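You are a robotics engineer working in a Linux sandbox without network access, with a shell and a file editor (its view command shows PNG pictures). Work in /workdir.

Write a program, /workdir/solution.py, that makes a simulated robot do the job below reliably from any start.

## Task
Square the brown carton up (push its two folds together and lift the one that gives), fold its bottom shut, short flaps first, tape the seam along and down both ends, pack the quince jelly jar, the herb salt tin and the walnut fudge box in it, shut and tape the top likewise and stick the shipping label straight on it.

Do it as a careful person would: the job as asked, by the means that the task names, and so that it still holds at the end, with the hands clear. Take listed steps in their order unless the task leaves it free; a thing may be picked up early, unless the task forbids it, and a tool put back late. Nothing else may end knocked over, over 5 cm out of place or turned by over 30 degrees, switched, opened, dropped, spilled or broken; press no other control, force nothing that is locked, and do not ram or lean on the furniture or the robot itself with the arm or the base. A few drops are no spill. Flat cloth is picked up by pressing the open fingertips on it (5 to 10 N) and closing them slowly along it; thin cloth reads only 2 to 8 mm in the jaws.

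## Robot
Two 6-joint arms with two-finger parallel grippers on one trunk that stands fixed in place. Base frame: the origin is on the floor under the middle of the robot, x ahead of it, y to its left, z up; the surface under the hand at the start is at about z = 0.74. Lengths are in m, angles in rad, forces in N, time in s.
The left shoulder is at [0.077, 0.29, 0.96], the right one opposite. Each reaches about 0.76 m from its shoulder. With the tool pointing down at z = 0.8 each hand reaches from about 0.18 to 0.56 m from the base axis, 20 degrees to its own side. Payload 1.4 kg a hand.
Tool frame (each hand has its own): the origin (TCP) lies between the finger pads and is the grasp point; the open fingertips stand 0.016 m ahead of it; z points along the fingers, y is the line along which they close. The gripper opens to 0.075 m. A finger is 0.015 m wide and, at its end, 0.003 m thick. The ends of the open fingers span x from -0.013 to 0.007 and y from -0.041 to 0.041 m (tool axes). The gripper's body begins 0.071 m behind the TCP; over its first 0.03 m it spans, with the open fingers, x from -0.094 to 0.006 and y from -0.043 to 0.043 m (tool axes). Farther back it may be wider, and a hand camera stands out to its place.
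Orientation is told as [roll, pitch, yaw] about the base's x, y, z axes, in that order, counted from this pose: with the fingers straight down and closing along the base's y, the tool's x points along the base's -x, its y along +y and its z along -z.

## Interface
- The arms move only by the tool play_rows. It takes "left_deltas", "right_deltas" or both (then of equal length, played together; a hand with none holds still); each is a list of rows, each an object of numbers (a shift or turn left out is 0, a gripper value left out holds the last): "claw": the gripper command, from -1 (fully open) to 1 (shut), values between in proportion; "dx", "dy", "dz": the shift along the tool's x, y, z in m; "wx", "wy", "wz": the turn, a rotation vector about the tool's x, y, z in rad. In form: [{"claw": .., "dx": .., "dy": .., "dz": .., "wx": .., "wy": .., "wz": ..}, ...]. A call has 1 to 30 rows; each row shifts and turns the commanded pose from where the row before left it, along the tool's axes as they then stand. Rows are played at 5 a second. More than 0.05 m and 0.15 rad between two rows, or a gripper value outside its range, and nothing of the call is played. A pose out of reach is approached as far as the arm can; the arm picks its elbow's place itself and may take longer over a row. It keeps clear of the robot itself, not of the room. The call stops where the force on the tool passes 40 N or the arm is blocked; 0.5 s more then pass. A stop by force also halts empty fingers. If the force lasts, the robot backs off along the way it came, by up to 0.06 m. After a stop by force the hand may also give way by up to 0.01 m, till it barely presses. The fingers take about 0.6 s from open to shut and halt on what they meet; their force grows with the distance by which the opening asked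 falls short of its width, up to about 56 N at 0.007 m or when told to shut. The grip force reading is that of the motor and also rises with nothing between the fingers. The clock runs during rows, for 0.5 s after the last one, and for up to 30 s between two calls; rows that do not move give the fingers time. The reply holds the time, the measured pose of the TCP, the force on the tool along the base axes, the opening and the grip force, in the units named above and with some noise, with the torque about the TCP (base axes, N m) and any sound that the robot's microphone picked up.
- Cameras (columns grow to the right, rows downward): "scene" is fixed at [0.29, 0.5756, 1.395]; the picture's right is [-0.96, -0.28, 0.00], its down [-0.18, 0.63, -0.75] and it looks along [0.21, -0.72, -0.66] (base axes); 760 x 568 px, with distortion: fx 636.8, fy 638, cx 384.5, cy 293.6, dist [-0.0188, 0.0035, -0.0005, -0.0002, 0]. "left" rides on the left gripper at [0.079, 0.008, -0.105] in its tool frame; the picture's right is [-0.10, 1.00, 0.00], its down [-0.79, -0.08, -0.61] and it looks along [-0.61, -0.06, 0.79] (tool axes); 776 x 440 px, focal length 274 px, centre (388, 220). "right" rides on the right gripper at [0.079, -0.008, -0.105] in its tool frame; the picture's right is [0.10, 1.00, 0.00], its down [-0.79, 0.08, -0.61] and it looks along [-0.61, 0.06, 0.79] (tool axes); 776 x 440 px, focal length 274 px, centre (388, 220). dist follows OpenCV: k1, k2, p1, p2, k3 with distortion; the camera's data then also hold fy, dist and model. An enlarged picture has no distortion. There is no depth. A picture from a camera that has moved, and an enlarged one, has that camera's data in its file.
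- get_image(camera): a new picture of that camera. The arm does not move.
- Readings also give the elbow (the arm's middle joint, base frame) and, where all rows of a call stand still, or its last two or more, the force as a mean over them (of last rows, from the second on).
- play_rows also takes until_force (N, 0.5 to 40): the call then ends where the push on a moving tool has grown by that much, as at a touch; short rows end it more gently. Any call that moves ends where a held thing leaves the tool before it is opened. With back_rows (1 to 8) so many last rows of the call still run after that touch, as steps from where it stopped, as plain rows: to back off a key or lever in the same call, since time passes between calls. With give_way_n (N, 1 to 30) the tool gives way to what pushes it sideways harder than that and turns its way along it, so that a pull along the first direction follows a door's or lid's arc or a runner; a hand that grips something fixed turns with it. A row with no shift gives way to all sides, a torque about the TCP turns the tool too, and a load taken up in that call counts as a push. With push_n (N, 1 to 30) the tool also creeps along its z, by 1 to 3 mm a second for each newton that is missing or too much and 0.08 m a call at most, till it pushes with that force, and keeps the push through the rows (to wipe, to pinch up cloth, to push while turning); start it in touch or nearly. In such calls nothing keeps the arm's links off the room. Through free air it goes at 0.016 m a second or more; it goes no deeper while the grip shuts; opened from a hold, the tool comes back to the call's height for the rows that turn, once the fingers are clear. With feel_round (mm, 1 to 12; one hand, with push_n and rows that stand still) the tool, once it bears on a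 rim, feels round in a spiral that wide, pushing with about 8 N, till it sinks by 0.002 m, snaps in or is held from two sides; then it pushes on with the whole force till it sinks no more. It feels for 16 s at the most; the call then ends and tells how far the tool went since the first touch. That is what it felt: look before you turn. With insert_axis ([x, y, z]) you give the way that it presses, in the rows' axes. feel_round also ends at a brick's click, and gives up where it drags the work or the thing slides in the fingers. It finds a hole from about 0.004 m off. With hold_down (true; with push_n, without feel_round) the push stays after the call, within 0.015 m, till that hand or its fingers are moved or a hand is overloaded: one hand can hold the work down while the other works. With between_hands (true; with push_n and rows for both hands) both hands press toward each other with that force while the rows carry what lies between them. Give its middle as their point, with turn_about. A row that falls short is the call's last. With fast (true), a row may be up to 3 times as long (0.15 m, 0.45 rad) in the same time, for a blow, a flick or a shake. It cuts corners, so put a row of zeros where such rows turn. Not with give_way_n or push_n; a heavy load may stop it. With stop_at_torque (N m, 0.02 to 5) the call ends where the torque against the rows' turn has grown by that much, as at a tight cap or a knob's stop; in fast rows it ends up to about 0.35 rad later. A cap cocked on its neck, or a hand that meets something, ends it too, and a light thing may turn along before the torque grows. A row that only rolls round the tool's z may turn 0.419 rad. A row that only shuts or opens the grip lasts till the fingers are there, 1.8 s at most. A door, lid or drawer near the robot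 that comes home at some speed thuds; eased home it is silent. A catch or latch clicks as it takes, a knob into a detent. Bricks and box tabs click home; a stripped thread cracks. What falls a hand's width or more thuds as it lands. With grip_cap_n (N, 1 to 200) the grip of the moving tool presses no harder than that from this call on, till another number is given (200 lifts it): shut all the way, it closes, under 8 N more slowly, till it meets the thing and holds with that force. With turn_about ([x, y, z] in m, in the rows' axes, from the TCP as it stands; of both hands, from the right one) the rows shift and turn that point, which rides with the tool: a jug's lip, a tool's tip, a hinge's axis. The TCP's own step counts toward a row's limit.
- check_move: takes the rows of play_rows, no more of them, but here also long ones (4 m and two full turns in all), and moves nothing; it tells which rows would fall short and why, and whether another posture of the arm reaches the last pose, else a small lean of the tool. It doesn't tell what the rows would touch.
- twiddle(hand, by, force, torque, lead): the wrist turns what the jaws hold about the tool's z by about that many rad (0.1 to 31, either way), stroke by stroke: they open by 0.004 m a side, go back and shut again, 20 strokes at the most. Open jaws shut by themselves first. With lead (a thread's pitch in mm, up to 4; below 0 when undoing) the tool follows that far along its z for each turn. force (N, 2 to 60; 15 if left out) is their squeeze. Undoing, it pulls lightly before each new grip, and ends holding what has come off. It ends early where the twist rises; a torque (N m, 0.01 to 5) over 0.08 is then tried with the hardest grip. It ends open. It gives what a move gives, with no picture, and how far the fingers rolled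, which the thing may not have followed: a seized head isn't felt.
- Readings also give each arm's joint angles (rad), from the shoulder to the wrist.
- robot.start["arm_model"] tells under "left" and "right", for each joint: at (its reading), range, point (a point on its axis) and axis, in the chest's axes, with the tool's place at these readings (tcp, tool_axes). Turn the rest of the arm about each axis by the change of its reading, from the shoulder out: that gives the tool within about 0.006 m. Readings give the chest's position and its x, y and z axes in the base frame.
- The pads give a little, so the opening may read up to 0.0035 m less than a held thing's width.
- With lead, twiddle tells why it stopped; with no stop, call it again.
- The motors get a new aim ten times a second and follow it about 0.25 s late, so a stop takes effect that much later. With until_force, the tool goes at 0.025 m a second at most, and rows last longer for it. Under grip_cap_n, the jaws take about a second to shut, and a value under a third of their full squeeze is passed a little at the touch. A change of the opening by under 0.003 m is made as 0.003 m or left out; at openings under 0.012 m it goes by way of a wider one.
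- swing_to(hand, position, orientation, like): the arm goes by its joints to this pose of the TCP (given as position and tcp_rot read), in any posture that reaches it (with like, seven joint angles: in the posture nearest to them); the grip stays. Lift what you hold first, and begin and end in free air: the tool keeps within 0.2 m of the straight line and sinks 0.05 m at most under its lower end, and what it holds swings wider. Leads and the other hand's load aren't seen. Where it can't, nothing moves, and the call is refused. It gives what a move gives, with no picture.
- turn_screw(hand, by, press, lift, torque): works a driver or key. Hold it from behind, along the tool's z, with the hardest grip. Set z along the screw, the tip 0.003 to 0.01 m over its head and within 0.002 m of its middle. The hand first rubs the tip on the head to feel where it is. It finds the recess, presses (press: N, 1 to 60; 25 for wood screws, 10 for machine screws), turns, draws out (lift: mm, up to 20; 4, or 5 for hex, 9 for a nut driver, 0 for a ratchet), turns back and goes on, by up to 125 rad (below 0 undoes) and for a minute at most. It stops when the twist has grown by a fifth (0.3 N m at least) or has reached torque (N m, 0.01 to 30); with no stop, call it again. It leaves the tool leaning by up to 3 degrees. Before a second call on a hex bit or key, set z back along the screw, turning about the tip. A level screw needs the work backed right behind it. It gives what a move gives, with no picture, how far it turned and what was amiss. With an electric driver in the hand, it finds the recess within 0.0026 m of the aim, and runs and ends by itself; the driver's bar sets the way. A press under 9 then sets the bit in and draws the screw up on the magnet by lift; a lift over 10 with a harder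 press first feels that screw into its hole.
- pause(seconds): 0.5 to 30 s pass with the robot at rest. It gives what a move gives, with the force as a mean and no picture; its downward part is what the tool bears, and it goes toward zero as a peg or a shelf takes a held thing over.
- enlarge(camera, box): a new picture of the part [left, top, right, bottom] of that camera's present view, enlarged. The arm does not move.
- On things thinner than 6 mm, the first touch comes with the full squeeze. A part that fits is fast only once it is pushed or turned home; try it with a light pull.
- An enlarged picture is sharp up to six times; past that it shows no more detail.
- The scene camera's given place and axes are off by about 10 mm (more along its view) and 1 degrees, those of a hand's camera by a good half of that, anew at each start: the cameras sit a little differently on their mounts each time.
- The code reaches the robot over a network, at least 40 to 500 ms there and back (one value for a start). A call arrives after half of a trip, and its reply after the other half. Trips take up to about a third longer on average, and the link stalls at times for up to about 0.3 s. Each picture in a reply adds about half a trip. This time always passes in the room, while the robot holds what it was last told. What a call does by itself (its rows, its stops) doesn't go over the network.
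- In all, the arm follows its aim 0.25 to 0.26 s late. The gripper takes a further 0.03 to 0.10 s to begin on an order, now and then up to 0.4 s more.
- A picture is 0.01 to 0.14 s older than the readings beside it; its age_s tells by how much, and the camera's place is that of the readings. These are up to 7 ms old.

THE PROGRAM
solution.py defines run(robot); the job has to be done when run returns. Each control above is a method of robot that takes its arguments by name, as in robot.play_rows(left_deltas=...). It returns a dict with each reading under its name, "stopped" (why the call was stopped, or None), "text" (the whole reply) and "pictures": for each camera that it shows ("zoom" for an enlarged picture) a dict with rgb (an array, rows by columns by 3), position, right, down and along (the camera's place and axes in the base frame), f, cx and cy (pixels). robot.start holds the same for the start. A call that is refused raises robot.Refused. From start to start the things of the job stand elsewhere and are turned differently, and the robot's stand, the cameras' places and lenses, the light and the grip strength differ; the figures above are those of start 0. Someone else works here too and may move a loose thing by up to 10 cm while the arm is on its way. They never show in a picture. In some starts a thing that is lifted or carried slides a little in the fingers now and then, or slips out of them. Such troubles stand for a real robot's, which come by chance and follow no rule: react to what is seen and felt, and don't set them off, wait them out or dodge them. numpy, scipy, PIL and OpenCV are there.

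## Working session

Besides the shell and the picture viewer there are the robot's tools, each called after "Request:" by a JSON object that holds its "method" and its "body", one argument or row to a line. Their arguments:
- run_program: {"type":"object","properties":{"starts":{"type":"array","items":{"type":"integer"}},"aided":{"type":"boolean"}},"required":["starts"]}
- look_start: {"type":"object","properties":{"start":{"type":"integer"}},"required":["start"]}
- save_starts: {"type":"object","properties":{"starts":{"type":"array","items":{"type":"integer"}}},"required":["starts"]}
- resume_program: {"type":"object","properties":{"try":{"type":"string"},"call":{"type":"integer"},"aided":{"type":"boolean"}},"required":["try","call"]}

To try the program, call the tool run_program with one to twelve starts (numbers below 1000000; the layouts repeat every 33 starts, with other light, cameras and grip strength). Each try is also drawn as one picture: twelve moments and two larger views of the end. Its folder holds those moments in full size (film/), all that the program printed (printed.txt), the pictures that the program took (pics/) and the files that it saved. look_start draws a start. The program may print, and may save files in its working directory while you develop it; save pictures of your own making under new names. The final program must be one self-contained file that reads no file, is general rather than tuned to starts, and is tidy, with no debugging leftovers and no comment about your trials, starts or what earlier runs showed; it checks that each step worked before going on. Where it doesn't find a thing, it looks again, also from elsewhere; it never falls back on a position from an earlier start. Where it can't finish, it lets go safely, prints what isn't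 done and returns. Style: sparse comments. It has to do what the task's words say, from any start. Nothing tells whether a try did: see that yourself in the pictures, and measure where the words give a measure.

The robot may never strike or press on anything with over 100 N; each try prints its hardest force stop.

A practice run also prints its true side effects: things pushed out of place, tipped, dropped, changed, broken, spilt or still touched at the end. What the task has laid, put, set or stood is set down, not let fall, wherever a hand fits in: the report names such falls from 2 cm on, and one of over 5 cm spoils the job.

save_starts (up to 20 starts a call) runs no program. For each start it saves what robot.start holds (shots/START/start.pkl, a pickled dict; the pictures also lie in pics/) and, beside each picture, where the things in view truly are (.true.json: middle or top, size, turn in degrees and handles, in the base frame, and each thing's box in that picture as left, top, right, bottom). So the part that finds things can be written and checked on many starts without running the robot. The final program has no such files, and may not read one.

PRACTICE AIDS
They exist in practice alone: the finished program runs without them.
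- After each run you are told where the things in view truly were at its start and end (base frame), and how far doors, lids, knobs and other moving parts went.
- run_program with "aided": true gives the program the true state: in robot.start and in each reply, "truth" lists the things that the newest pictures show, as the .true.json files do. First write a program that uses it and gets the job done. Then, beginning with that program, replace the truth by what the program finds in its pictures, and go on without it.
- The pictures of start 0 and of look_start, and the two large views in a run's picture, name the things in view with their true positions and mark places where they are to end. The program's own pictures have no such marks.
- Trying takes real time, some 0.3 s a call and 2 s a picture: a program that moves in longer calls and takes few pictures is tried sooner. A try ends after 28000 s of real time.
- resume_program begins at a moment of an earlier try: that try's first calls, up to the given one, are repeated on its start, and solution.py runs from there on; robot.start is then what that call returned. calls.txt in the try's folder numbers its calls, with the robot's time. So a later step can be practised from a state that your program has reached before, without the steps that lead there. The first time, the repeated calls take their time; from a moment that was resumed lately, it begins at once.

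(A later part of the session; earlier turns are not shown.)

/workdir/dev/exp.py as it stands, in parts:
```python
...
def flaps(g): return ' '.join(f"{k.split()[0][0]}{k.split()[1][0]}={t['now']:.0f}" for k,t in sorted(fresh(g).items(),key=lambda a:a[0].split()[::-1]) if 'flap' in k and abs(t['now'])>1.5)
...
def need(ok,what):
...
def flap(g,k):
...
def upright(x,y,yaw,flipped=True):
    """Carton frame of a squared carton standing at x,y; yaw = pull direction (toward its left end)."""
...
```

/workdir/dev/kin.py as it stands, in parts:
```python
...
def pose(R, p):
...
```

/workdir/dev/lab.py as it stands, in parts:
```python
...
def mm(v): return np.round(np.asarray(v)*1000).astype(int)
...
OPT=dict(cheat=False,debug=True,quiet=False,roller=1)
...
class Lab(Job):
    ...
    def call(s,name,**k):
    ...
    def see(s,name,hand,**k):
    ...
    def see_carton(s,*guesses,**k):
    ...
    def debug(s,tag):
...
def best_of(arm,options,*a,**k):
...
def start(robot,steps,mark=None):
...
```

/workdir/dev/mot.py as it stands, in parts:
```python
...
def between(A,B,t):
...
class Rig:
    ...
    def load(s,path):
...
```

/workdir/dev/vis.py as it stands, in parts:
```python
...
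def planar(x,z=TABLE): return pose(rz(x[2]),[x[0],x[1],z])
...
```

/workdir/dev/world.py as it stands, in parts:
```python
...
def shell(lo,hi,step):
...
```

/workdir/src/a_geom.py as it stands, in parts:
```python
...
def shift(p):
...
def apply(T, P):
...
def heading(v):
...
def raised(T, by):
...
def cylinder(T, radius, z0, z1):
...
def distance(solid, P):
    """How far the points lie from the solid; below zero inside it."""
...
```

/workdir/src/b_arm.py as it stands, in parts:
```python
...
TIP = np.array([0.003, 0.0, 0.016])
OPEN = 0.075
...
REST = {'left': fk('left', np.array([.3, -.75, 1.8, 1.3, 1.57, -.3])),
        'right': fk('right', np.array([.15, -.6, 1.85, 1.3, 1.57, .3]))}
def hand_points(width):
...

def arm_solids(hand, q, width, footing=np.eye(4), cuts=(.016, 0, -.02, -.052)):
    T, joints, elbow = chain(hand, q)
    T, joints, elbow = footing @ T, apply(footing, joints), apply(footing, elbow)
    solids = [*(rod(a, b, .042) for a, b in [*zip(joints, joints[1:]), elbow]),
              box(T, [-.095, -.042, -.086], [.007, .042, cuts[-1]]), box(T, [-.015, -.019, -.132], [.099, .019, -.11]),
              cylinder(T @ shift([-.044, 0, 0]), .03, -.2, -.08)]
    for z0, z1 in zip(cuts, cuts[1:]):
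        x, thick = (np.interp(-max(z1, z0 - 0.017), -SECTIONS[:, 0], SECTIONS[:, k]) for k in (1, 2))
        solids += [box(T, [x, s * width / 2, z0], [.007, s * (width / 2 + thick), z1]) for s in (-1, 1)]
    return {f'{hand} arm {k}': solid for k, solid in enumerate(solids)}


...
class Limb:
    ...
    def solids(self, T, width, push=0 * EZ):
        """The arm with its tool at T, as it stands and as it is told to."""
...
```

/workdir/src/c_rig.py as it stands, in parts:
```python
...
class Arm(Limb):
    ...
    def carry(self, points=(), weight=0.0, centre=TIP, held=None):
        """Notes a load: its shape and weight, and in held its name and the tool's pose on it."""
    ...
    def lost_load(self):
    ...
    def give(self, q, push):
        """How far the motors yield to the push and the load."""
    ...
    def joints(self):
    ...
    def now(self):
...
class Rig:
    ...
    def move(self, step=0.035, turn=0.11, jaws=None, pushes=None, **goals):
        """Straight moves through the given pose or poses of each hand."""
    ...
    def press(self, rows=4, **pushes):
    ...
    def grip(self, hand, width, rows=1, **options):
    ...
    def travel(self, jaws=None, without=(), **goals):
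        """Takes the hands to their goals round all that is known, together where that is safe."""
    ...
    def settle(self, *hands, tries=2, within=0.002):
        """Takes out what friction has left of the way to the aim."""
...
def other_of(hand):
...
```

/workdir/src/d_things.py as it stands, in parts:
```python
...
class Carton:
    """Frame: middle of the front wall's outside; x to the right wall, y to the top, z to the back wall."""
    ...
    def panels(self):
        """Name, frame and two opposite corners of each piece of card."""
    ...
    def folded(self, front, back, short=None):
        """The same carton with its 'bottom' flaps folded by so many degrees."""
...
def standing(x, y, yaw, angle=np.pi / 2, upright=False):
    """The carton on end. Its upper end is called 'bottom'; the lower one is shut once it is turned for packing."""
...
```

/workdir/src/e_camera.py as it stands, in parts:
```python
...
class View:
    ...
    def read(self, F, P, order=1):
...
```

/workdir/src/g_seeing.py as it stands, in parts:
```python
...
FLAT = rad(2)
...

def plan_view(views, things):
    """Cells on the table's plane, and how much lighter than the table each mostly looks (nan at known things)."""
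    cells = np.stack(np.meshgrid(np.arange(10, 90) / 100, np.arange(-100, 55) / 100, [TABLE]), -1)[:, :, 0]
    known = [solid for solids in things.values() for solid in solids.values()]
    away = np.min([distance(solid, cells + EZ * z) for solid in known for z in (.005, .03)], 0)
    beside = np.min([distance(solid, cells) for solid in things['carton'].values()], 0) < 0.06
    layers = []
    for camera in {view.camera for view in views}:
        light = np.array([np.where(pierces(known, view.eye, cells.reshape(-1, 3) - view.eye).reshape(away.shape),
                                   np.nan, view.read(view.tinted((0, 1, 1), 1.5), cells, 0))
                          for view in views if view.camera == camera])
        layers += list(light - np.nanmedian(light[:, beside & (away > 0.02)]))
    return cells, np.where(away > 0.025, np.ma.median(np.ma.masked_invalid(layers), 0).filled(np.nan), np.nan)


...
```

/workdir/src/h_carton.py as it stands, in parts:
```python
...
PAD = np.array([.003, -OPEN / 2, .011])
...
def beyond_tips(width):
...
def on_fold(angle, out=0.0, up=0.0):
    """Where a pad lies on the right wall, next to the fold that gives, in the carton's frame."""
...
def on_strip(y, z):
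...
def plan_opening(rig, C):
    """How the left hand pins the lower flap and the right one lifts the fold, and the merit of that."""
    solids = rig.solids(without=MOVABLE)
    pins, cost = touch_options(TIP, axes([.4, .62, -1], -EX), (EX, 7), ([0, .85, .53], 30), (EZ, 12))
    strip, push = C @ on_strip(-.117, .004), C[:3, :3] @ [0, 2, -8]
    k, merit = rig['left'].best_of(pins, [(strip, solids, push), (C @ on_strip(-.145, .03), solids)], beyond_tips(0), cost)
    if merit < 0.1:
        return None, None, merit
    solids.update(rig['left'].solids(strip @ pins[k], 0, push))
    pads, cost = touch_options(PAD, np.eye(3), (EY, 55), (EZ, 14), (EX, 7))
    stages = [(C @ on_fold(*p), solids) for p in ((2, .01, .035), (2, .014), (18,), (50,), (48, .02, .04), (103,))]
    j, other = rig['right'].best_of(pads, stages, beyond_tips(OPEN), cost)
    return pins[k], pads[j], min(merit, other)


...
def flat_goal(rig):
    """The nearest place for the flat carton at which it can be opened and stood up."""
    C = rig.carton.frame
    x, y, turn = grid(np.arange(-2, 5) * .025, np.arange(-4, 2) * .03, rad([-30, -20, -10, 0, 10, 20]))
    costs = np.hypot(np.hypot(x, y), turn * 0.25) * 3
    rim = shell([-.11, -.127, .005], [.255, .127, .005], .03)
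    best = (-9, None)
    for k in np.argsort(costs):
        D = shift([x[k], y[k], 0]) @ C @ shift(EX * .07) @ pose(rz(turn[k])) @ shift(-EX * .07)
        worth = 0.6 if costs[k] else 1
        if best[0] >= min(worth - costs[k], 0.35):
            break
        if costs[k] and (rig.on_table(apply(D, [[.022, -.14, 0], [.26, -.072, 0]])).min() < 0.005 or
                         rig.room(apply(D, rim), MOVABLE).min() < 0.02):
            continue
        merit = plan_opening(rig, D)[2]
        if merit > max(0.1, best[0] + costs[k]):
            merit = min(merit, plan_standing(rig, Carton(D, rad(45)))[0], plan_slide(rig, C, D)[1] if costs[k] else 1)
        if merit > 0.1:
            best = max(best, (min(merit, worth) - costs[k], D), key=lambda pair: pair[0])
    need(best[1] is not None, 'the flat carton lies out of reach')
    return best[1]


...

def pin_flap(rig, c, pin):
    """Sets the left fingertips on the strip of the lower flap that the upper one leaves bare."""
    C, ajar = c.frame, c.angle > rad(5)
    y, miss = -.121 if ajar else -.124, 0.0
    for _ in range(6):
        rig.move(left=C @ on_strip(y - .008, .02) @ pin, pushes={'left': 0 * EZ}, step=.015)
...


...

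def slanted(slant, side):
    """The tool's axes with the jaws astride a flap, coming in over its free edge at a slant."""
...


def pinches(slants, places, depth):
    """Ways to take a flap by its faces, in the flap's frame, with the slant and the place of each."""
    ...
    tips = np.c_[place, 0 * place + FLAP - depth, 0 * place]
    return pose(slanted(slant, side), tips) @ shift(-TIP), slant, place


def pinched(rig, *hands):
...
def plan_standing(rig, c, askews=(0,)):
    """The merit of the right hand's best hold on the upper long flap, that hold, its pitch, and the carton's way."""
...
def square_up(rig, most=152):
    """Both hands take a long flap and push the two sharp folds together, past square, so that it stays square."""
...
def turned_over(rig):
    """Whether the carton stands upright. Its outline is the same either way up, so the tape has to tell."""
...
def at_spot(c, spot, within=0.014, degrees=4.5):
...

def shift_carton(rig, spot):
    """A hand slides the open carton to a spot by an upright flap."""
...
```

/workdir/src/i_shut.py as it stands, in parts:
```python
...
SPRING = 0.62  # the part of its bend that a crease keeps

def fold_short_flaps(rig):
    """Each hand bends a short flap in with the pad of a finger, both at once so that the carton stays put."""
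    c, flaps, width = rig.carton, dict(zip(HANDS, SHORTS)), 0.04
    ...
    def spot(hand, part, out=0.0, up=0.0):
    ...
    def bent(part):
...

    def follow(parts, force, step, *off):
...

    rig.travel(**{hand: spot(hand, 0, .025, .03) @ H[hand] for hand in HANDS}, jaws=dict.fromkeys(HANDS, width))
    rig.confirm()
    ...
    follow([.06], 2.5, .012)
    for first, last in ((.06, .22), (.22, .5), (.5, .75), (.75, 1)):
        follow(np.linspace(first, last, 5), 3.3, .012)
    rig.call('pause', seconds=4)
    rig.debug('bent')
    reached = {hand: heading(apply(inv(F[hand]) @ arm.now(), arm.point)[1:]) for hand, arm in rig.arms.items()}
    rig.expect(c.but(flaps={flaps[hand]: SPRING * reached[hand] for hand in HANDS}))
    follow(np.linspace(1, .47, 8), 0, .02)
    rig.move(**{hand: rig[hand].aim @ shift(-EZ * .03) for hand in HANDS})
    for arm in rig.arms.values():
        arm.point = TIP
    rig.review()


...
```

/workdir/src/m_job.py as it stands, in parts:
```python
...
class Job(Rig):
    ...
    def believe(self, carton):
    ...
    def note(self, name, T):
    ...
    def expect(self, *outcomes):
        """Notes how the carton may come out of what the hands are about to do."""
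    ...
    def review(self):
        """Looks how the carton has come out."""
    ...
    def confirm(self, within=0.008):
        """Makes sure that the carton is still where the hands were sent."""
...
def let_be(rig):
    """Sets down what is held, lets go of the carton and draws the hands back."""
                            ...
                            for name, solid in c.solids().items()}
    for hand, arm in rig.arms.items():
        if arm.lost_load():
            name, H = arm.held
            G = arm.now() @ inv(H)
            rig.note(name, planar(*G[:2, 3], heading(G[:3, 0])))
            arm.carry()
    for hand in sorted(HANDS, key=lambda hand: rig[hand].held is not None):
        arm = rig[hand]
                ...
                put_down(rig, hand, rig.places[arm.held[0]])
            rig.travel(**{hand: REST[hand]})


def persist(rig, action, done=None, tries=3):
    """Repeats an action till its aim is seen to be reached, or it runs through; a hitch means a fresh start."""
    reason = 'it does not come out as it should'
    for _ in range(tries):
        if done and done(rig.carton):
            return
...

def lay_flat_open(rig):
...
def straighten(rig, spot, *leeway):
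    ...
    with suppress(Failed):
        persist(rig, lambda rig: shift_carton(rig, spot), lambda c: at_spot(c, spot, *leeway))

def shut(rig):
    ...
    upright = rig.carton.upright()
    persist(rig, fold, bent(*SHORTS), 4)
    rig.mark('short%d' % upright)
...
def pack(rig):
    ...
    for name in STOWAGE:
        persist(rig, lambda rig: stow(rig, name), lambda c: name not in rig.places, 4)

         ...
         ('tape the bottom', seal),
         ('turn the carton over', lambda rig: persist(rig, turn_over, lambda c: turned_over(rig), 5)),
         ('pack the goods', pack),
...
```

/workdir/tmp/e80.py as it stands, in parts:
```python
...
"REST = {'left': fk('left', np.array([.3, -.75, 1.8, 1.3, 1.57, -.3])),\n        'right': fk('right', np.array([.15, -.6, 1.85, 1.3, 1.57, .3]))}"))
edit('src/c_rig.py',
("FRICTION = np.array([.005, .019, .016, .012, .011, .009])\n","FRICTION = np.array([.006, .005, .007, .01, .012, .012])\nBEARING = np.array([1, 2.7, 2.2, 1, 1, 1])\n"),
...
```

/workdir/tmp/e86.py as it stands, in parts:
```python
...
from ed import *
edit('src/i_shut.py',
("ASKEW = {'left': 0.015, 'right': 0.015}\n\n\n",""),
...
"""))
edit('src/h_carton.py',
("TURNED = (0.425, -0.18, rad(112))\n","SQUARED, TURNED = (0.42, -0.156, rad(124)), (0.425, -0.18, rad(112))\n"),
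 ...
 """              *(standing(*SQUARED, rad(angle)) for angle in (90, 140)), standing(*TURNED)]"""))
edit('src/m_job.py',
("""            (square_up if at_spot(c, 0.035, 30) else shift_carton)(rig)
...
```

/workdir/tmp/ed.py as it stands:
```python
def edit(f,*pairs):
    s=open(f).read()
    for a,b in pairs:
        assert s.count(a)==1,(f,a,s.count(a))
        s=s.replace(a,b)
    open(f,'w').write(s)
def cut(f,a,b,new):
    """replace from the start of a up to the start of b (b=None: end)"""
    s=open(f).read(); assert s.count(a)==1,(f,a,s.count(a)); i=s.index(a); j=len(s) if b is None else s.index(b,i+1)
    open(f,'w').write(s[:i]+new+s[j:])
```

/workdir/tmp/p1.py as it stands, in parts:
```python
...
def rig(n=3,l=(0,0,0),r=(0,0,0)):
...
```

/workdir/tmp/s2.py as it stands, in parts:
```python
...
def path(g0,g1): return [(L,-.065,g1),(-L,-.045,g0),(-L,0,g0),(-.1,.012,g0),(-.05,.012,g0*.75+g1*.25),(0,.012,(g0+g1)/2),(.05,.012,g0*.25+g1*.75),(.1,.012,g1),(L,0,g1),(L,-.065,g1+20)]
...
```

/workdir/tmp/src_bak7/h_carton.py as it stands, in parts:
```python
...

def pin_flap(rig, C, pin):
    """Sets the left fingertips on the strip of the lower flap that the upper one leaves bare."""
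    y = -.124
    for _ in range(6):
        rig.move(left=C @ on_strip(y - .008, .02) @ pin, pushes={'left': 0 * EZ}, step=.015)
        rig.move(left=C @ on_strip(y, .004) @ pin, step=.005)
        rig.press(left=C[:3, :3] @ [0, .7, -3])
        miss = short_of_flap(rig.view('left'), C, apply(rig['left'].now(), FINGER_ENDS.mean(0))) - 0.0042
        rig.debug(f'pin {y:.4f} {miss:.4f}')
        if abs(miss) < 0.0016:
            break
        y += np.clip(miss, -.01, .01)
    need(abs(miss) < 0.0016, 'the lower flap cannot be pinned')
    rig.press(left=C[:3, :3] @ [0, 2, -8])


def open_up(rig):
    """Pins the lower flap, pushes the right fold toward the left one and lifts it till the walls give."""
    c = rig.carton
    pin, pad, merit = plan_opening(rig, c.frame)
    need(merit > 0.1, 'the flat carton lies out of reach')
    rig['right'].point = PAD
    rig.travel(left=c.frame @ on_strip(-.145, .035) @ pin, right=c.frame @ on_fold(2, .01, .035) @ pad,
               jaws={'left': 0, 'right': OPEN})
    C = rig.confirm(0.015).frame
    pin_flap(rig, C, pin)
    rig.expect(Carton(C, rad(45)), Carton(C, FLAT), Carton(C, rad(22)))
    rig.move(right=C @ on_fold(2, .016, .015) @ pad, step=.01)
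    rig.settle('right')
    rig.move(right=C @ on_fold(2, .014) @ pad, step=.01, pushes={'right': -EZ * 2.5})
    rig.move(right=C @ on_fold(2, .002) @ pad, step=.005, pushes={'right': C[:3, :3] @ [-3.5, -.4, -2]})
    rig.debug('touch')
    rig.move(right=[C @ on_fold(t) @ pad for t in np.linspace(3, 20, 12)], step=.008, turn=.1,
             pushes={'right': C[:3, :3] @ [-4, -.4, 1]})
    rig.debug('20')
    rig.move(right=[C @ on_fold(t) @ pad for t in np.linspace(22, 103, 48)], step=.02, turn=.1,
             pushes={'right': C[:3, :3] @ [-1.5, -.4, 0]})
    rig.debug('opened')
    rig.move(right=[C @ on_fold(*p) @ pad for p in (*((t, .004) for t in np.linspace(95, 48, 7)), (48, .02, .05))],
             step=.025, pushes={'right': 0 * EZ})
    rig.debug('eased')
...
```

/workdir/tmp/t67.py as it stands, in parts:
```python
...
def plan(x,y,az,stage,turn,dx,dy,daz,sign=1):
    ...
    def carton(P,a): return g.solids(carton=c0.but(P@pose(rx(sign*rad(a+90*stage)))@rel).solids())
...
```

```bash
cd /workdir; cat tmp/p1.py | head -20; cat > tmp/x2.py <<'EOF'
import sys,glob,pickle; sys.path.insert(0,'/workdir/dev')
from lab import *
# read palm clearance to long flaps at each pinch from logs of joints
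for d in sorted(glob.glob('/workdir/runs/085_*'))[:12]:
    J=pickle.load(open(d+'/joints.pkl','rb'))
    print(d[-7:],len(J),[type(x).__name__ for x in J[0]] if isinstance(J[0],tuple) else type(J[0]))
    break
EOF
python tmp/x2.py; cat tmp/t22.py
```

```text
import sys,os; os.environ['DRY']='1'; sys.path.insert(0,'/workdir/dev')
from dry import Dummy
from lab import *
import lab
def rig(n=3,l=(0,0,0),r=(0,0,0)):
    g=Lab(Dummy(n)); g.survey()
    for h,w in zip(HANDS,(l,r)):
        o=rad(np.r_[0,0,0,w]); g[h].adjust(o,shift(fk(h,PLAIN)[:3,3]-fk(h,PLAIN+o)[:3,3])); g.robot.T[h]=g[h].read=REST[h]; g[h].sync()
    for k in GOODS: g.things.pop(k)
    g.note('gun',planar(.36,-.66,.3)); return g
if __name__=='__main__':
    OPT['why']=.6
    for l in (0,4):
        g=rig(l=(l,0,0)); g.believe(standing(*SPOT[True],upright=True).folded(0,0,80))
        try: bend_front_flap(g)
        except Failed as e: print(e)
    g=rig(l=(7,-3,0),r=(-1,-4,0)); g.believe(standing(*SPOT[False]))
    try: fold_short_flaps(g)
    except Failed as e: print(e)
import sys; sys.path.insert(0,'/workdir/tmp')
from t12 import *
R=load(sys.argv[1]); a,b=int(sys.argv[2]),int(sys.argv[3])
for r in R:
    if a<=r['n']<=b: print(r['n'],r['hand'][0],r['who'][:28].ljust(28),'cmd-read',mm(r['cmd']-r['read']),'give',mm(r['give']),'lag',r['lag'].round(),'read',mm(fk(r['hand'],r['read'])[:3,3]))Traceback (most recent call last):
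  File "/workdir/tmp/x2.py", line 6, in <module>
    print(d[-7:],len(J),[type(x).__name__ for x in J[0]] if isinstance(J[0],tuple) else type(J[0]))
                                                                       ~^^^
KeyError: 0
```

```bash
cd /workdir; cat > tmp/x2.py <<'EOF'
import sys,os; sys.path.insert(0,'/workdir/tmp')
from p1 import *
E=shell([-.1015,0,0],[.1015,FLAP,0.001],.008)
def clear(H):
    P=apply(inv(H),E); return 1000*min(distance(box(np.eye(4),[-.095,-.042,-.12],[.007,.042,-.066]),P).min(),distance(box(np.eye(4),[-.015,-.019,-.132],[.099,.019,-.11]),P).min())
orig=lab.Arm.best_of
def bo(s,options,stages,points,cost=0.0,room=.012,grace=0.):
    k,m=orig(s,options,stages,points,cost,room,grace)
    c=np.array([clear(H) for H in options]); ok=c>6
    k2,m2=orig(s,options[ok],stages,points,np.broadcast_to(cost,len(options))[ok],room,grace)
    H=options[k]; print('   ',s.hand,'slant %.0f'%np.degrees(np.arcsin(H[0,2])),'place %.2f'%apply(H,TIP)[0],'clear %.0f'%c[k],'merit %.2f'%m,'-> %.2f'%m2,'clear %.0f'%c[ok][k2])
    return k,m
OPT['quiet']=1
g=rig(); lab.Arm.best_of=bo
for nm,c,f in (('shift0',standing(*SQUARED).folded(-6,-6,84),lambda:shift_carton(g,SPOT[False])),('shift1',standing(*TURNED,upright=True),lambda:shift_carton(g,SPOT[True])),
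             ('square',standing(*SPOT[False],rad(45)),lambda:square_up(g)),('stand',Carton(planar(.46,-.17,rad(-90)),rad(45)),lambda:plan_standing(g,g.carton))):
    print(nm); g.believe(c)
    try: f()
    except Failed as e: print(e)
EOF
python tmp/x2.py 2>&1 | grep -v "^\[" | cut -c1-150
```

```text
shift0
    right slant -32 place -0.04 clear 27 merit 1.00 -> 1.00 clear 27
    right slant 48 place 0.04 clear -26 merit -0.80 -> -1.30 clear 27
    left slant 48 place -0.02 clear 22 merit 1.00 -> 1.00 clear 22
    left slant -48 place 0.04 clear 22 merit 0.92 -> 0.92 clear 22
shift1
    right slant -8 place 0.00 clear 51 merit 1.00 -> 1.00 clear 51
    right slant 24 place 0.04 clear 6 merit 0.30 -> 0.25 clear 22
    left slant 48 place -0.04 clear 22 merit 1.00 -> 1.00 clear 22
    left slant -48 place 0.04 clear 22 merit 1.00 -> 1.00 clear 22
square
    right slant 0 place 0.00 clear 47 merit 1.00 -> 1.00 clear 47
    left slant 48 place -0.06 clear 28 merit 0.32 -> 0.32 clear 28
stand
    right slant -40 place 0.00 clear 25 merit 0.38 -> 0.38 clear 25
    right slant -40 place -0.03 clear 15 merit 0.77 -> 0.77 clear 15
```

```bash
cd /workdir; cat > tmp/x3.py <<'EOF'
import sys; sys.path.insert(0,'/workdir/tmp')
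from t12 import *
R=load('085_start51'); D=pickle.load(open('/workdir/runs/085_start51/fit_388.pkl','rb')); c=[x for x in D if isinstance(x,Carton)][-1]
for r in R:
    if r['n'] in (385,389,390,391) and r['hand']=='right':
        for nm in ('read','cmd'):
            q=r[nm]; T=fk('right',q); F=c.flap(*BACK); H=inv(F)@T
            S=arm_solids('right',q,.05); P=np.vstack([apply(Tp, shell(lo,hi,.008)) for _,Tp,lo,hi in c.panels()])
            d={k:distance(s,P).min() for k,s in S.items()}; k=min(d,key=d.get)
            print(r['n'],nm,deg(q).round(),'tip',mm(apply(H,TIP)),'z',H[:3,2].round(2),'x',H[:3,0].round(2),k,mm(d[k]))
EOF
python tmp/x3.py; grep -h "shift_carton?" -A1 runs/085_start*/log.txt | grep "866\]\|867\]" | cut -c1-100 | head -8; for s in 33 37 39; do python tmp/t22.py 085_start$s $(grep "MARK short0" runs/085_start$s/log.txt | awk '{print $4+1,$4+8}') | grep " r " | cut -c1-66,122-150; done
```

```text
385 read [ 44.  12. 102.  75. 139. -73.] tip [-39  97  18] z [-0.76 -0.64 -0.02] x [-0.64  0.76  0.05] right arm 6 -5
385 cmd [ 44.  14. 104.  76. 140. -74.] tip [-41  89  15] z [-0.78 -0.62 -0.05] x [-0.62  0.78  0.11] right arm 6 -11
389 read [ 44.  12. 106.  68. 143. -73.] tip [-40  89  25] z [-0.79 -0.61  0.05] x [-0.61  0.79  0.01] right arm 6 -14
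389 cmd [ 44.  17. 111.  64. 140. -73.] tip [-40  42  12] z [-0.78 -0.63 -0.03] x [-0.63  0.78  0.08] right arm 8 -17
390 read [ 43.  19. 113.  65. 142. -72.] tip [-47  31   0] z [-0.8  -0.59 -0.08] x [-0.6   0.79  0.12] right arm 8 -26
390 cmd [ 43.  21. 114.  61. 138. -72.] tip [-44   6  -5] z [-0.77 -0.63 -0.11] x [-0.64  0.76  0.11] right arm 8 -27
391 read [ 43.  15. 109.  66. 137. -73.] tip [-39  46  11] z [-0.74 -0.67 -0.05] x [-0.67  0.74  0.05] right arm 6 -16
391 cmd [ 42.  14. 109.  66. 135. -74.] tip [-39  47  11] z [-0.72 -0.69 -0.05] x [-0.69  0.72  0.04] right arm 6 -17
[137 274s] shift_carton? [ 415 -165  866] yaw=122 up=-1.00 wall=87.4 bb=-5 fb=-6 lb=83 rb=84 | err=[
[149 291s] shift_carton [ 440 -176  866] yaw=135 up=-1.00 wall=87.2 bb=-6 fb=-6 lb=83 rb=84 | err=[1
[211 328s] shift_carton? [ 414 -151  866] yaw=124 up=-1.00 wall=87.3 bb=-9 lb=93 rb=95 | err=[ 1.8 -
[222 340s] shift_carton [ 438 -178  866] yaw=135 up=-1.00 wall=87.3 bb=-10 lb=84 rb=86 | err=[1.9 0.
[212 359s] shift_carton? [ 417 -157  866] yaw=120 up=-1.00 wall=87.3 bb=-4 fb=-6 lb=85 rb=82 | err=[
[222 371s] shift_carton [ 437 -177  866] yaw=135 up=-1.00 wall=87.2 bb=-6 fb=-6 lb=85 rb=82 | err=[-
[167 334s] shift_carton? [ 414 -157  866] yaw=122 up=-1.00 wall=87.6 bb=-5 fb=-6 lb=84 rb=87 | err=[
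[177 349s] shift_carton [ 438 -176  866] yaw=135 up=-1.00 wall=87.3 bb=-5 fb=-6 lb=84 rb=87 | err=[-
134 r sweep.play                   cmd-read [  8 -12   7  19  20  ad [ 367 -229 1025]
138 r move.play                    cmd-read [  5  -3   6 -14  11  ad [ 367 -229  979]
139 r settle.play                  cmd-read [  4  15 -31  -7 -19  ad [ 369 -227  976]
140 r settle.play                  cmd-read [ -6  14 -30  17 -12 -ad [ 370 -227  979]
209 r sweep.play                   cmd-read [12 12  9 19 24 27] gi2 1011]
213 r move.play                    cmd-read [  6  16   7 -13  12  ad [ 372 -231  967]
214 r settle.play                  cmd-read [  6  14 -26  13 -20  ad [ 372 -230  968]
215 r grip.play                    cmd-read [  4  13 -18   7 -13  ad [ 372 -228  969]
164 r sweep.play                   cmd-read [10 13 12 10 19 23] gi7 1018]
168 r move.play                    cmd-read [  2   4  10 -14   6  ad [ 366 -226  978]
169 r settle.play                  cmd-read [-10  22 -25  -7 -17 -ad [ 368 -225  976]
170 r grip.play                    cmd-read [ -6  16 -24  -7  -9  ad [ 368 -225  974]
```

```bash
cd /workdir; for s in 085_start42 083_start46 083_start48 085_start45; do echo $s; grep -E '\((touch|20|opened)\)' runs/$s/log.txt | sed -E 's/\[[0-9]+ [0-9]+s\] //; s/ up=[-0-9.]+//' | cut -c1-130; done; sed -n '/^def fit_carton/,/^def short_of/p' src/g_seeing.py; grep -n "def variants" -A8 src/*.py | cut -d- -f3- | cut -c1-140
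```

```text
085_start42
(touch) [ 489 -175  746] yaw=-73 wall=2.0  l:[  28 -125    6] e=[ 5 -1  2] r:[254 -70  11] e=[5 0 6]
(20) [ 494 -141  746] yaw=-71 wall=2.0  l:[  49 -136    5] e=[2 1 2] r:[271 -88  49] e=[6 6 1]
(opened) [ 494 -141  746] yaw=-71 wall=2.0  l:[  46 -133    3] e=[-1  5 -1] r:[ 97 -92 130] e=[-9 -4  1]
(touch) [ 495 -140  746] yaw=-71 wall=2.0  l:[  31 -123    6] e=[ 6 -1  2] r:[254 -71  10] e=[5 0 3]
(20) [ 495 -131  765] yaw=-70 wall=17.0  l:[  30 -124    5] e=[3 1 2] r:[248 -73  51] e=[6 5 1]
(opened) [ 499 -125  746] yaw=-68 wall=2.0  l:[  32 -125    5] e=[0 5 2] r:[ 80 -87 130] e=[-10  -4   0]
(touch) [ 476 -123  746] yaw=-68 wall=2.0  l:[  26 -124    6] e=[ 2 -2  2] r:[254 -66  10] e=[ 4  3 10]
(20) [ 476 -116  763] yaw=-68 wall=15.3  l:[  26 -124    5] e=[-1  0  2] r:[250 -68  46] e=[5 6 3]
(opened) [ 479 -112  746] yaw=-66 wall=2.1  l:[  26 -125    5] e=[-2  2  2] r:[ 78 -83 130] e=[-9 -4  0]
(touch) [ 479 -112  746] yaw=-66 wall=2.0  l:[  26 -123    6] e=[ 2 -2  2] r:[253 -72  10] e=[ 4 -2  2]
(20) [481 -92 770] yaw=-63 wall=21.2  l:[  27 -125    5] e=[-3  4  2] r:[242 -91  51] e=[-4 -3  0]
(opened) [445 -17 815] yaw=-62 wall=99.6 rb=4 l:[  27 -125    6] e=[-4  6  2] r:[ 90 -91 130] e=[-2 -6  1]
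083_start46
(touch) [ 405 -213  746] yaw=-116 wall=2.0  l:[  24 -122    7] e=[3 2 3] r:[256 -72   9] e=[8 1 5]
(20) [ 413 -206  764] yaw=-115 wall=16.4  l:[  25 -122    7] e=[-1  5  3] r:[249 -73  44] e=[ 6  6 -3]
(opened) [ 449 -128  816] yaw=-115 wall=99.4  l:[  26 -122    9] e=[-5  6  3] r:[ 93 -82 135] e=[ 3 -7  5]
083_start48
(touch) [ 454 -196  746] yaw=-116 wall=2.0  l:[  26 -123    6] e=[3 2 2] r:[264 -74  10] e=[15 -1  5]
(20) [ 459 -190  764] yaw=-115 wall=16.1  l:[  26 -123    6] e=[1 4 2] r:[246 -75  43] e=[ 4  2 -4]
(opened) [ 500 -108  815] yaw=-114 wall=99.9  l:[  28 -124    6] e=[-4  6  2] r:[ 91 -80 130] e=[-1  0  0]
085_start45
(touch) [ 477 -231  746] yaw=-87 wall=2.0  l:[  24 -129    4] e=[6 1 0] r:[248 -78   8] e=[ 3 -2  3]
(20) [ 487 -211  766] yaw=-84 wall=17.8  l:[  28 -132    2] e=[-1  8 -1] r:[242 -98  45] e=[-5 -3 -2]
(opened) [ 491 -109  812] yaw=-95 wall=67.0  l:[ 112 -130   -3] e=[-5  9 -2] r:[163 -85 128] e=[-3 -8  2]
def fit_carton(views, c, radius):
    """Fits the carton's place and folds. Returns it, the share of its outline that is there, and the error left."""
    middle, flat = c.middle(), c.angle == FLAT
    loose = [(name, end) for name in CREASE for end in ENDS if not flat and c.flaps.get((name, end)) != np.pi / 2]
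    stiff = flat or len(loose) < 8
    spread = [.02, .02, .15, 1e-4 if flat else .02 if stiff else .15, *(.2 if end == 'bottom' else .06 for _, end in loose)]

    def shaped(x):
        return c.but(planar(*x[:3], 0) @ shift(-middle * [1, 1, 0]) @ c.frame, c.angle + x[3] * (not flat),
                     {key: c.flaps.get(key, 0) + bend for key, bend in zip(loose, x[4:])})

    def model(x):
        s = shaped(x)
        return flat_carton([*s.frame[:2, 3], heading(s.frame[:3, 0])]) if flat else [(list(s.solids().values()), CARDBOARD)]

    x = np.r_[middle[:2], np.zeros(len(spread) - 2)]
    if radius:
        x = scan(views, model, [x + turn * np.eye(len(x))[2] for turn in rad(np.arange(-40, 41, 8))], radius, 0.01)[0]
    x, share, errors = fit(views, model, x, spread, (.02, .012, .008, .005, .004))
    return shaped(x), share, np.linalg.norm(errors[:4] * [1, 1, .1, .07])


def short_of_flap(view, C, tip):
src/b_arm.py:127:def variants(R, *turns, weight=0.3):
    """R turned about each of the given axes by up to so many degrees either way, and a cost for each."""
    options = np.reshape(R, (-1, 3, 3))
    cost = np.zeros(len(options))
    for axis, most in turns:
        angles = rad(np.linspace(-most, most, 1 + 2 * min(7, round(most / 6))))
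        options = (rotv(angles[:, None] * unit(axis))[:, None] @ options).reshape(-1, 3, 3)
        cost = np.hypot(weight * angles[:, None] * (45 / most) ** 0.5, cost).ravel()
    return options, cost
```

```bash
cd /workdir; cat > tmp/e1.py <<'EOF'
import sys; sys.path.insert(0,'/workdir/tmp')
from ed import *
edit('src/b_arm.py',
("""def arm_solids(hand,""","""def palm_solids(T, face):
    return [box(T, [-.095, -.042, -.086], [.007, .042, face]), box(T, [-.015, -.019, -.132], [.099, .019, -.11]),
            cylinder(T @ shift([-.044, 0, 0]), .03, -.2, -.08)]


def arm_solids(hand,"""),
("""    solids = [*(rod(a, b, .042) for a, b in [*zip(joints, joints[1:]), elbow]),
              box(T, [-.095, -.042, -.086], [.007, .042, cuts[-1]]), box(T, [-.015, -.019, -.132], [.099, .019, -.11]),
              cylinder(T @ shift([-.044, 0, 0]), .03, -.2, -.08)]
""","""    solids = [rod(a, b, .042) for a, b in [*zip(joints, joints[1:]), elbow]] + palm_solids(T, cuts[-1])
"""))
edit('src/h_carton.py',
("""    return pose(slanted(slant, side), tips) @ shift(-TIP), slant, place
""","""    holds = pose(slanted(slant, side), tips) @ shift(-TIP)
    card = apply(inv(holds), shell([-.1, 0, 0], [.1, FLAP, 0], .01))
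    free = np.min([distance(solid, card) for solid in palm_solids(np.eye(4), -.066)], (0, 2)) > 0.006
    return holds[free], slant[free], place[free]
"""),
("[[.022, -.14, 0], [.26, -.072, 0]]","[[.022, -.15, 0], [.26, -.072, 0]]"))
cut('src/h_carton.py','def pin_flap','def slanted','''def pin_flap(rig, C, pin):
    """Sets a left fingertip on the strip of the lower flap that the upper one leaves bare.

    The other fingertip runs on the table and so holds the first one at the height of the gap between the flaps.
    """
    slope = abs(pin[2, 1])
    rig.move(left=C @ on_strip(-.145, .015) @ pin, step=.015, jaws={'left': 0.0056 / slope - 0.003})
    rig.settle('left')
    rig.move(left=C @ on_strip(-.143, .004) @ pin, step=.005, pushes={'left': -EZ * 2.5})
    rig.debug('down')
    rig.move(left=C @ on_strip(-.121, .004) @ pin, step=.003, pushes={'left': C[:3, :3] @ [0, .6, -2.5]})
    rig.debug('in')
    rig.grip('left', max(0.002, 0.0031 / slope - 0.003), 4)
    rig.debug('closed')
    rig.press(left=C[:3, :3] @ [0, 2.5, -8])
    rig.debug('pinned')


def open_up(rig, most=103):
    """Pins the lower flap, pushes the right fold toward the left one and lifts it till the walls give."""
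    c, first = rig.carton, np.degrees(rig.carton.angle)
    pin, pad, merit = plan_opening(rig, c.frame)
    need(merit > 0.1, 'the flat carton lies out of reach')
    rig['right'].point = PAD
    rig.travel(left=c.frame @ on_strip(-.145, .035) @ pin, right=c.frame @ on_fold(first, .01, .035) @ pad,
               jaws={'left': 0.02, 'right': OPEN})
    pin_flap(rig, rig.confirm(0.015).frame, pin)
    C, pinned_at = rig.confirm(0.025).frame, rig['left'].now()

    def fold(places, step, push=(0, 0, 0)):
        rig.move(right=[C @ on_fold(*np.atleast_1d(place)) @ pad for place in places], step=step, turn=.1,
                 pushes={'right': C[:3, :3] @ push})

    rig.expect(*(Carton(C, angle) for angle in (rad(45), FLAT, rad(10), rad(25))))
    fold([(first, .016, .015)], .01)
    rig.settle('right')
    fold([(first, .014)], .01, (0, 0, -2.5 * (first < 5)))
    fold([(first, .002)], .005, (-3.5, -.7, -2))
    rig.debug('touch')
    angle = first
    for last in [stop for stop in (18, 36, 58, 103) if first + 5 < stop <= most]:
        fold(np.arange(angle + 1, last + 1), *((.008, (-4, -.8, 1)) if angle == first else (.02, (-1.5, -.7, 0))))
        rig.debug(str(last))
        angle, held = last, gap(rig['left'].now(), pinned_at)[0] < 0.009
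        if not held:
            break
    rest = 48 if held and angle > 90 else first
    fold([*((t, .004) for t in np.linspace(angle * 0.92, rest, 7)), (rest, .025, .01), (rest, .025, .05)], .025)
    rig.debug('eased')
    rig.press(left=0 * EZ)
    rig.move(left=C @ on_strip(-.155, .04) @ pin)
    rig.debug('unpinned')
    rig['right'].point = TIP
    rig.believe(rig.outcomes[0])
    rig.travel(left=REST['left'])
    rig.review()


''')
cut('src/h_carton.py','def shift_carton',None,'''def lead(rig, flaps, way):
    """A hand takes one of these upright flaps from above, and by it leads the carton through the given states."""
    c, plans = rig.carton, []
    holds, slant, place = pinches(range(-48, 49, 8), (-.04, -.02, 0, .02, .04), .03)
    cost = abs(slant) * .003 + abs(place) * 3
    for hand, flap in (('right', BACK), ('right', FRONT), ('left', FRONT), ('left', BACK)):
        if flap in flaps:
            stages = [(raised(s.flap(*flap), up), rig.solids(carton=s.solids([flap])))
                      for s, up in ((c, .045), *((s, 0) for s in (c, *way)), (way[-1], .045))]
            k, merit = rig[hand].best_of(holds, stages, hand_points(.04), cost)
            plans.append((min(merit, 0.4), hand, [s.flap(*flap) @ holds[k] for s in (c, *way)]))
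    merit, hand, path = max(plans, key=lambda plan: plan[0])
    need(merit > 0.1, 'no hand finds a way to take the carton by a flap')
    rig.travel(**{other_of(hand): REST[other_of(hand)]})
    rig.travel(**{hand: raised(path[0], 0.045)}, jaws={hand: 0.05})
    rig.confirm(0.012)
    rig.expect(way[-1])
    rig.move(**{hand: path[0]}, step=0.02)
    rig.settle(hand)
    rig.grip(hand, [.03, .015, .005, 0], 5)
    pinched(rig, hand)
    rig.move(**{hand: path[1:]}, step=0.015, turn=0.07)
    rig.settle(hand)
    rig.grip(hand, 0.04, 4)
    rig.move(**{hand: raised(path[-1], 0.045)})
    rig.review()


def shift_carton(rig, spot):
    c = rig.carton
    goal = standing(*spot, c.angle, c.upright()).frame
    lead(rig, (FRONT, BACK), [c.but(raised(between(c.frame, goal, t), 0.003 * (t < 1))) for t in (.2, .8, 1)])


def splay(rig, flap):
    """Bends a long flap outward, off the way of the short ones."""
    lead(rig, [flap], [rig.carton.but(flaps={flap: rad(angle)}) for angle in (-12, -24, -6)])
''')
edit('src/i_shut.py',
("""both at once so that the carton stays put.\"\"\"""","""both at once so that the carton stays put.

    Tells whether the flaps gave.
    \"\"\""""),
("""    for first, last in ((.06, .22), (.22, .5), (.5, .75), (.75, 1)):
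        follow(np.linspace(first, last, 5), 3.3, .012)
    rig.call('pause', seconds=4)
    rig.debug('bent')
    reached = {hand: heading(apply(inv(F[hand]) @ arm.now(), arm.point)[1:]) for hand, arm in rig.arms.items()}
    rig.expect(c.but(flaps={flaps[hand]: SPRING * reached[hand] for hand in HANDS}))
    follow(np.linspace(1, .47, 8), 0, .02)
    rig.move(**{hand: rig[hand].aim @ shift(-EZ * .03) for hand in HANDS})
    for arm in rig.arms.values():
        arm.point = TIP
    rig.review()
""","""    follow(np.linspace(.06, .22, 5), 3.3, .012)
    follow(np.linspace(.22, .4, 4), 3.3, .012)
    rig.debug(f'gave {np.degrees([*map(reached, HANDS)]).round()}')
    gave = min(map(reached, HANDS)) > rad(20)
    if gave:
        follow(np.linspace(.4, .7, 5), 3.3, .012)
        follow(np.linspace(.7, 1, 5), 3.3, .012)
        rig.call('pause', seconds=4)
        rig.debug('bent')
    rig.expect(c.but(flaps={flaps[hand]: SPRING * reached(hand) for hand in HANDS}))
    follow(np.linspace(1, .47, 8) if gave else [.2, -.05], 0, .02)
    rig.move(**{hand: rig[hand].aim @ shift(-EZ * .03) for hand in HANDS})
    for arm in rig.arms.values():
        arm.point = TIP
    rig.review()
    return gave
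"""),
("""    rig.travel(**{hand: spot(hand, 0, .025, .03) @ H[hand]""","""    def reached(hand):
        return heading(apply(inv(F[hand]) @ rig[hand].now(), rig[hand].point)[1:])

    rig.travel(**{hand: spot(hand, 0, .025, .03) @ H[hand]"""))
edit('src/m_job.py',
("""        fold_short_flaps(rig)
""","""        if not fold_short_flaps(rig) and upright:
            splay(rig, FRONT)
            splay(rig, BACK)
"""),
("persist(rig, fold, bent(*SHORTS), 4)","persist(rig, fold, bent(*SHORTS))"),
("done=None, tries=3)","done=None, tries=5)"),
("lambda c: name not in rig.places, 4)","lambda c: name not in rig.places)"),
("lambda c: turned_over(rig), 5)","lambda c: turned_over(rig))"),
("lambda c: at_spot(c, spot, *leeway))","lambda c: at_spot(c, spot, *leeway), 3)"),
("""    for hand, arm in rig.arms.items():
        if arm.lost_load():
            name, H = arm.held
            G = arm.now() @ inv(H)
            rig.note(name, planar(*G[:2, 3], heading(G[:3, 0])))
            arm.carry()
""","""    dropped = {arm.held[0]: hand for hand, arm in rig.arms.items() if arm.lost_load()}
    for name, hand in dropped.items():
        G = rig[hand].now() @ inv(rig[hand].held[1])
        rig.note(name, planar(*G[:2, 3], heading(G[:3, 0])))
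        rig[hand].carry()
"""),
("""            rig.travel(**{hand: REST[hand]})


def persist""","""            rig.travel(**{hand: REST[hand]})
    for name, hand in dropped.items():
        with suppress(Failed):
            rig.see(name, hand, closely=True)


def persist"""))
edit('src/c_rig.py',
("""        for _ in range(tries):
            off = [h""","""        need(max(gap(self[h].now(), self[h].aim)[0] for h in hands) < 0.025, 'a hand is held up')
        for _ in range(tries):
            off = [h"""))
cut('src/g_seeing.py','def short_of_flap','def plan_view' if 'def plan_view' in open('src/g_seeing.py').read() else None,'')
EOF
python tmp/e1.py; tail -5 src/g_seeing.py; grep -n "FINGER_ENDS" src/*.py | cut -c1-100; sed -n '/^def start/,$p' dev/lab.py | cut -c1-200; grep -n "def mark" -A8 dev/lab.py | cut -c1-200; grep -n "def debug(" -A10 dev/lab.py | cut -c1-240
```

```text
    count, patches = cv2.connectedComponents(odd)
    for k in range(1, count):
        lo, hi = P[patches == k].min(0), P[patches == k].max(0)
        others[k] = box(table, lo, hi + EZ * min((hi - lo).max() / 2, 0.2))
    return table, right + left, others
src/f_survey.py:45:FINGER_ENDS = np.array([[.007, -.0386, .016], [.007, .0386, .016]])
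src/f_survey.py:84:    for Y in apply(inv(lens), FINGER_ENDS):
src/f_survey.py:109:            Y = apply(inv(nudge(np.eye(4), y[6:12]) @ rig[hand].lens), FINGER_EN
def start(robot,steps,mark=None):
    if not DRY: sys.stdout=open('log.txt','w',buffering=1)
    if mark:
        g=Lab.__new__(Lab); g.__dict__.update(pickle.load(open(f'/workdir/runs/{mark}.pkl','rb'))); g.robot=robot
        if DRY: robot.T={h:g[h].command for h in HANDS}; robot.w={h:g[h].width for h in HANDS}
    else: g=Lab(robot)
    for k in steps:
        try:
            g.expect()
            if callable(k): k(g)
            else: STEPS[k][1](g); g.mark(f's{k}')
        except Failed as e:
            print('FAILED',k,e)
            if DRY and not OPT['quiet']: raise
            break
    return g
if DRY:
    taped=lambda rig: [rig.travel(**{h:view_pose(rig,h,apply(rig.carton.lid(),[w*.1085,0,-.025]),-w*rig.carton.lid()[:3,0]-.7*EZ,.26)}) or rig.travel(**{h:b}) for h,w,b in (('right',-1,rig['right'].ai
    see_label=lambda rig,L,loose:(np.eye(4),1)
    Arm.realign=lambda s:None
    _now=Arm.now; Arm.now=lambda s: s.aim if hasattr(s,'aim') else _now(s)
def torques(g,F):
    for h in HANDS:
        a=g[h]; qc=ik(h,a.command)[0]; qr=ik(h,a.read)[0]; R=F[:3,:3].T
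        print(f'     {h[0]} cmd-read',mm(qc-qr),'ff',mm(a.give(qr,a.push)),'lag',a.lag.round(1),'miss',mm(a.angles(a.aim)-a.joints()),'F',(R@g.r[h+'_force']).round(0))
156:    def mark(s,name):
157-        if not DRY: pickle.dump({k:v for k,v in s.__dict__.items() if k not in('robot','seen','last','r')},open(f'mark_{name}.pkl','wb')); print('MARK',name,'call',s.n)
158-def describe(c):
159-    R=c.frame[:3,:3]
160-    return (f"{mm(c.middle())} yaw={deg(heading(R[:,0])):.0f} up={R[2,1]:.2f} wall={deg(c.angle):.1f} "+' '.join(f'{k[0][0]}{k[1][0]}={deg(a):.0f}' for k,a in sorted(c.flaps.items(),key=lambda a:a
161-_best_of=Limb.best_of
162-def best_of(arm,options,*a,**k):
163-    i,m=_best_of(arm,options,*a,**k); f=sys._getframe(1)
164-    if (f.f_code.co_name=='select' or (f.f_code.co_name=='choose' and f.f_locals['spread'] is None)) and m<(.45 if OPT["quiet"] else OPT.get("low",.5)):
137:    def debug(s,tag):
138-        if tag.startswith('HITCH'): print(f'[{s.n} {s.t:.0f}s]',tag); assert not DRY,tag
139-        if DRY or not OPT['debug']: return
140-        s.call('get_image',camera='scene'); c=s.true(); F=c.lid() if abs(c.frame[2,1])>.7 else c.frame
141-        print(f'[{s.n} {s.t:.0f}s] ({tag})',describe(c),*[f"{h[0]}:{mm(apply(inv(F)@s[h].now(),s[h].point))} e={mm(F[:3,:3].T@(apply(s[h].now(),s[h].point)-apply(s[h].aim,s[h].point)))}" for h in HANDS])
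142-    def debug_roller(s,lid,H,place,along,up):
143-        if DRY or not OPT['roller']: return
144-        R=s['right']; G=R.now()@inv(H); r=s.r; t=''
145-        if OPT['roller']>1:
146-            s.truth.pop(NAMES['gun'],None); s.call('get_image',camera='scene'); g=s.truth.get(NAMES['gun'])
147-            if g:
```

```bash
cd /workdir; cat > solution.py <<'EOF'
import sys; sys.path.insert(0,'/workdir/dev')
from lab import *
import lab
def trial(g):
    full=lab.open_up
    for most in (18,18,103):
        lab.open_up=lambda rig: full(rig,most)
        try: lay_flat_open(g)
        except Failed as e:
            print('HITCH',e); let_be(g); g.see_carton(g.carton,*g.outcomes)
        if g.carton.angle>rad(33): break
    lab.open_up=full
def run(robot): start(robot,[0,1,trial])
EOF
export SKIP="low l square,low r fold,low l bend,gun[ 360 -660]30,low r take the gun"; SEED=1 timeout 500 python tmp/dall.py "range(11)" "[0,3,4,7,10,18]" 2>&1 | tail -12 | cut -c1-200
```

```text
Traceback (most recent call last):
  File "/workdir/tmp/dall.py", line 29, in <module>
    for r in p.imap(one,list(map(int,sys.argv[2:])) or range(33)): print(r[:420],flush=True)
                        ~~~~^^^^^^^^^^^^^^^^^^^^^^^
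ValueError: invalid literal for int() with base 10: '[0,3,4,7,10,18]'
```

```bash
cd /workdir; cat > tmp/dry.sh <<'EOF'
#!/bin/bash
# dry.sh "range(11)" [layouts...]
cd /workdir; export SKIP="low l square,low r fold,low l bend,gun[ 360 -660]30,low r take the gun"; SEED=${SEED:-1} timeout 560 python tmp/dall.py "$@" 2>&1 | cut -c1-220
EOF
chmod +x tmp/dry.sh; tmp/dry.sh "range(11)" 0 3 4 7 10 18
```

```text
0 (20s,756s): off [ 2 -2] [0 3]; gun[ 360 -660]10; box[390   0]; jar[410 -20]; tin[410 -20]; CLOSE sweep 275 {'l:sheet ': 1}
3 (20s,772s): off [-5  2] [-2  1]; gun[ 360 -660]20; jar[530 180]; box[330 -20]; jar[330 -20]; tin[330 -20]
4 (22s,801s): off [0 0] [0 2]; gun[ 380 -700]10; jar[550 100]; box[370 180]; slide[12  1]-10; box[370 -20]; jar[370 -20]; tin[370 -20]
7 (21s,766s): off [ 7 -3] [-1 -4]; gun[ 360 -660]20; jar[430  60]; CLOSE square_up 280 {'arms': 3}; CLOSE follow 40 {'arms': 3}; box[310 -20]; jar[310 -20]; tin[310 -20]
10 (22s,742s): off [ 0 -2] [4 0]; gun[ 380 -660]30; jar[330 220]; slide[37 -3]-10; jar[310 -20]; tin[310 -20]
18 (19s,767s): off [-7  1] [2 1]; gun[ 380 -680]10; jar[330 180]; CLOSE pin_flap 114 {'l:slab': 0}; CLOSE pin_flap 116 {'l:slab': -5}; CLOSE pin_flap 118 {'l:slab': -4}; box[310 -20]; jar[310 -20]; tin[310 -20]; CLOSE sw
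```

```bash
cd /workdir; python - <<'EOF'
import sys; sys.path.insert(0,'/workdir/tmp')
from ed import *
edit('src/h_carton.py',("""    k, merit = rig['left'].best_of(pins, [(strip, solids, push), (C @ on_strip(-.145, .03), solids)], beyond_tips(0), cost)
""","""    stages = [(strip, solids, push), (C @ on_strip(-.143, .004), solids, -EZ * 2.5), (C @ on_strip(-.143, .03), solids)]
    k, merit = rig['left'].best_of(pins, stages, beyond_tips(0), cost)
"""),("on_strip(-.145, .015) @ pin","on_strip(-.143, .015) @ pin"),("on_strip(-.145, .035) @ pin","on_strip(-.143, .035) @ pin"))
EOF
tmp/dry.sh "range(3)" 1 2 3 9 10 11 12 18 22
```

```text
1 (4s,94s): off [ 3 -1] [-7 -1]; gun[ 360 -660]10
2 (4s,111s): off [-4 -1] [-1 -1]; box[330 100]
3 (4s,111s): off [-5  2] [-2  1]; gun[ 360 -660]20; jar[530 180]
9 (3s,94s): off [-5  1] [ 0 -1]; gun[ 360 -660]20
10 (7s,121s): off [ 0 -2] [4 0]; gun[ 380 -660]30; jar[330 220]; slide[37 -3]-10
11 (10s,121s): off [-3  0] [-4  1]; gun[ 360 -660]10; jar[330 260]; slide[36 35]-10
12 (3s,110s): off [ 1 -2] [-2 -2]; gun[ 360 -660]10; box[330 120]
18 (3s,110s): off [-7  1] [2 1]; gun[ 380 -680]10; jar[330 180]; CLOSE open_up 159 {'l:slab': 2}
22 (11s,140s): off [ 4 -2] [1 0]; gun[ 380 -660]10; box[390 220]; jar[550 220]; slide[-14  35]-10
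```

```bash
cd /workdir; sed -i 's/on_strip(-.155, .04) @ pin/on_strip(-.15, .035) @ pin/' src/h_carton.py
```

```text
(no output)
```

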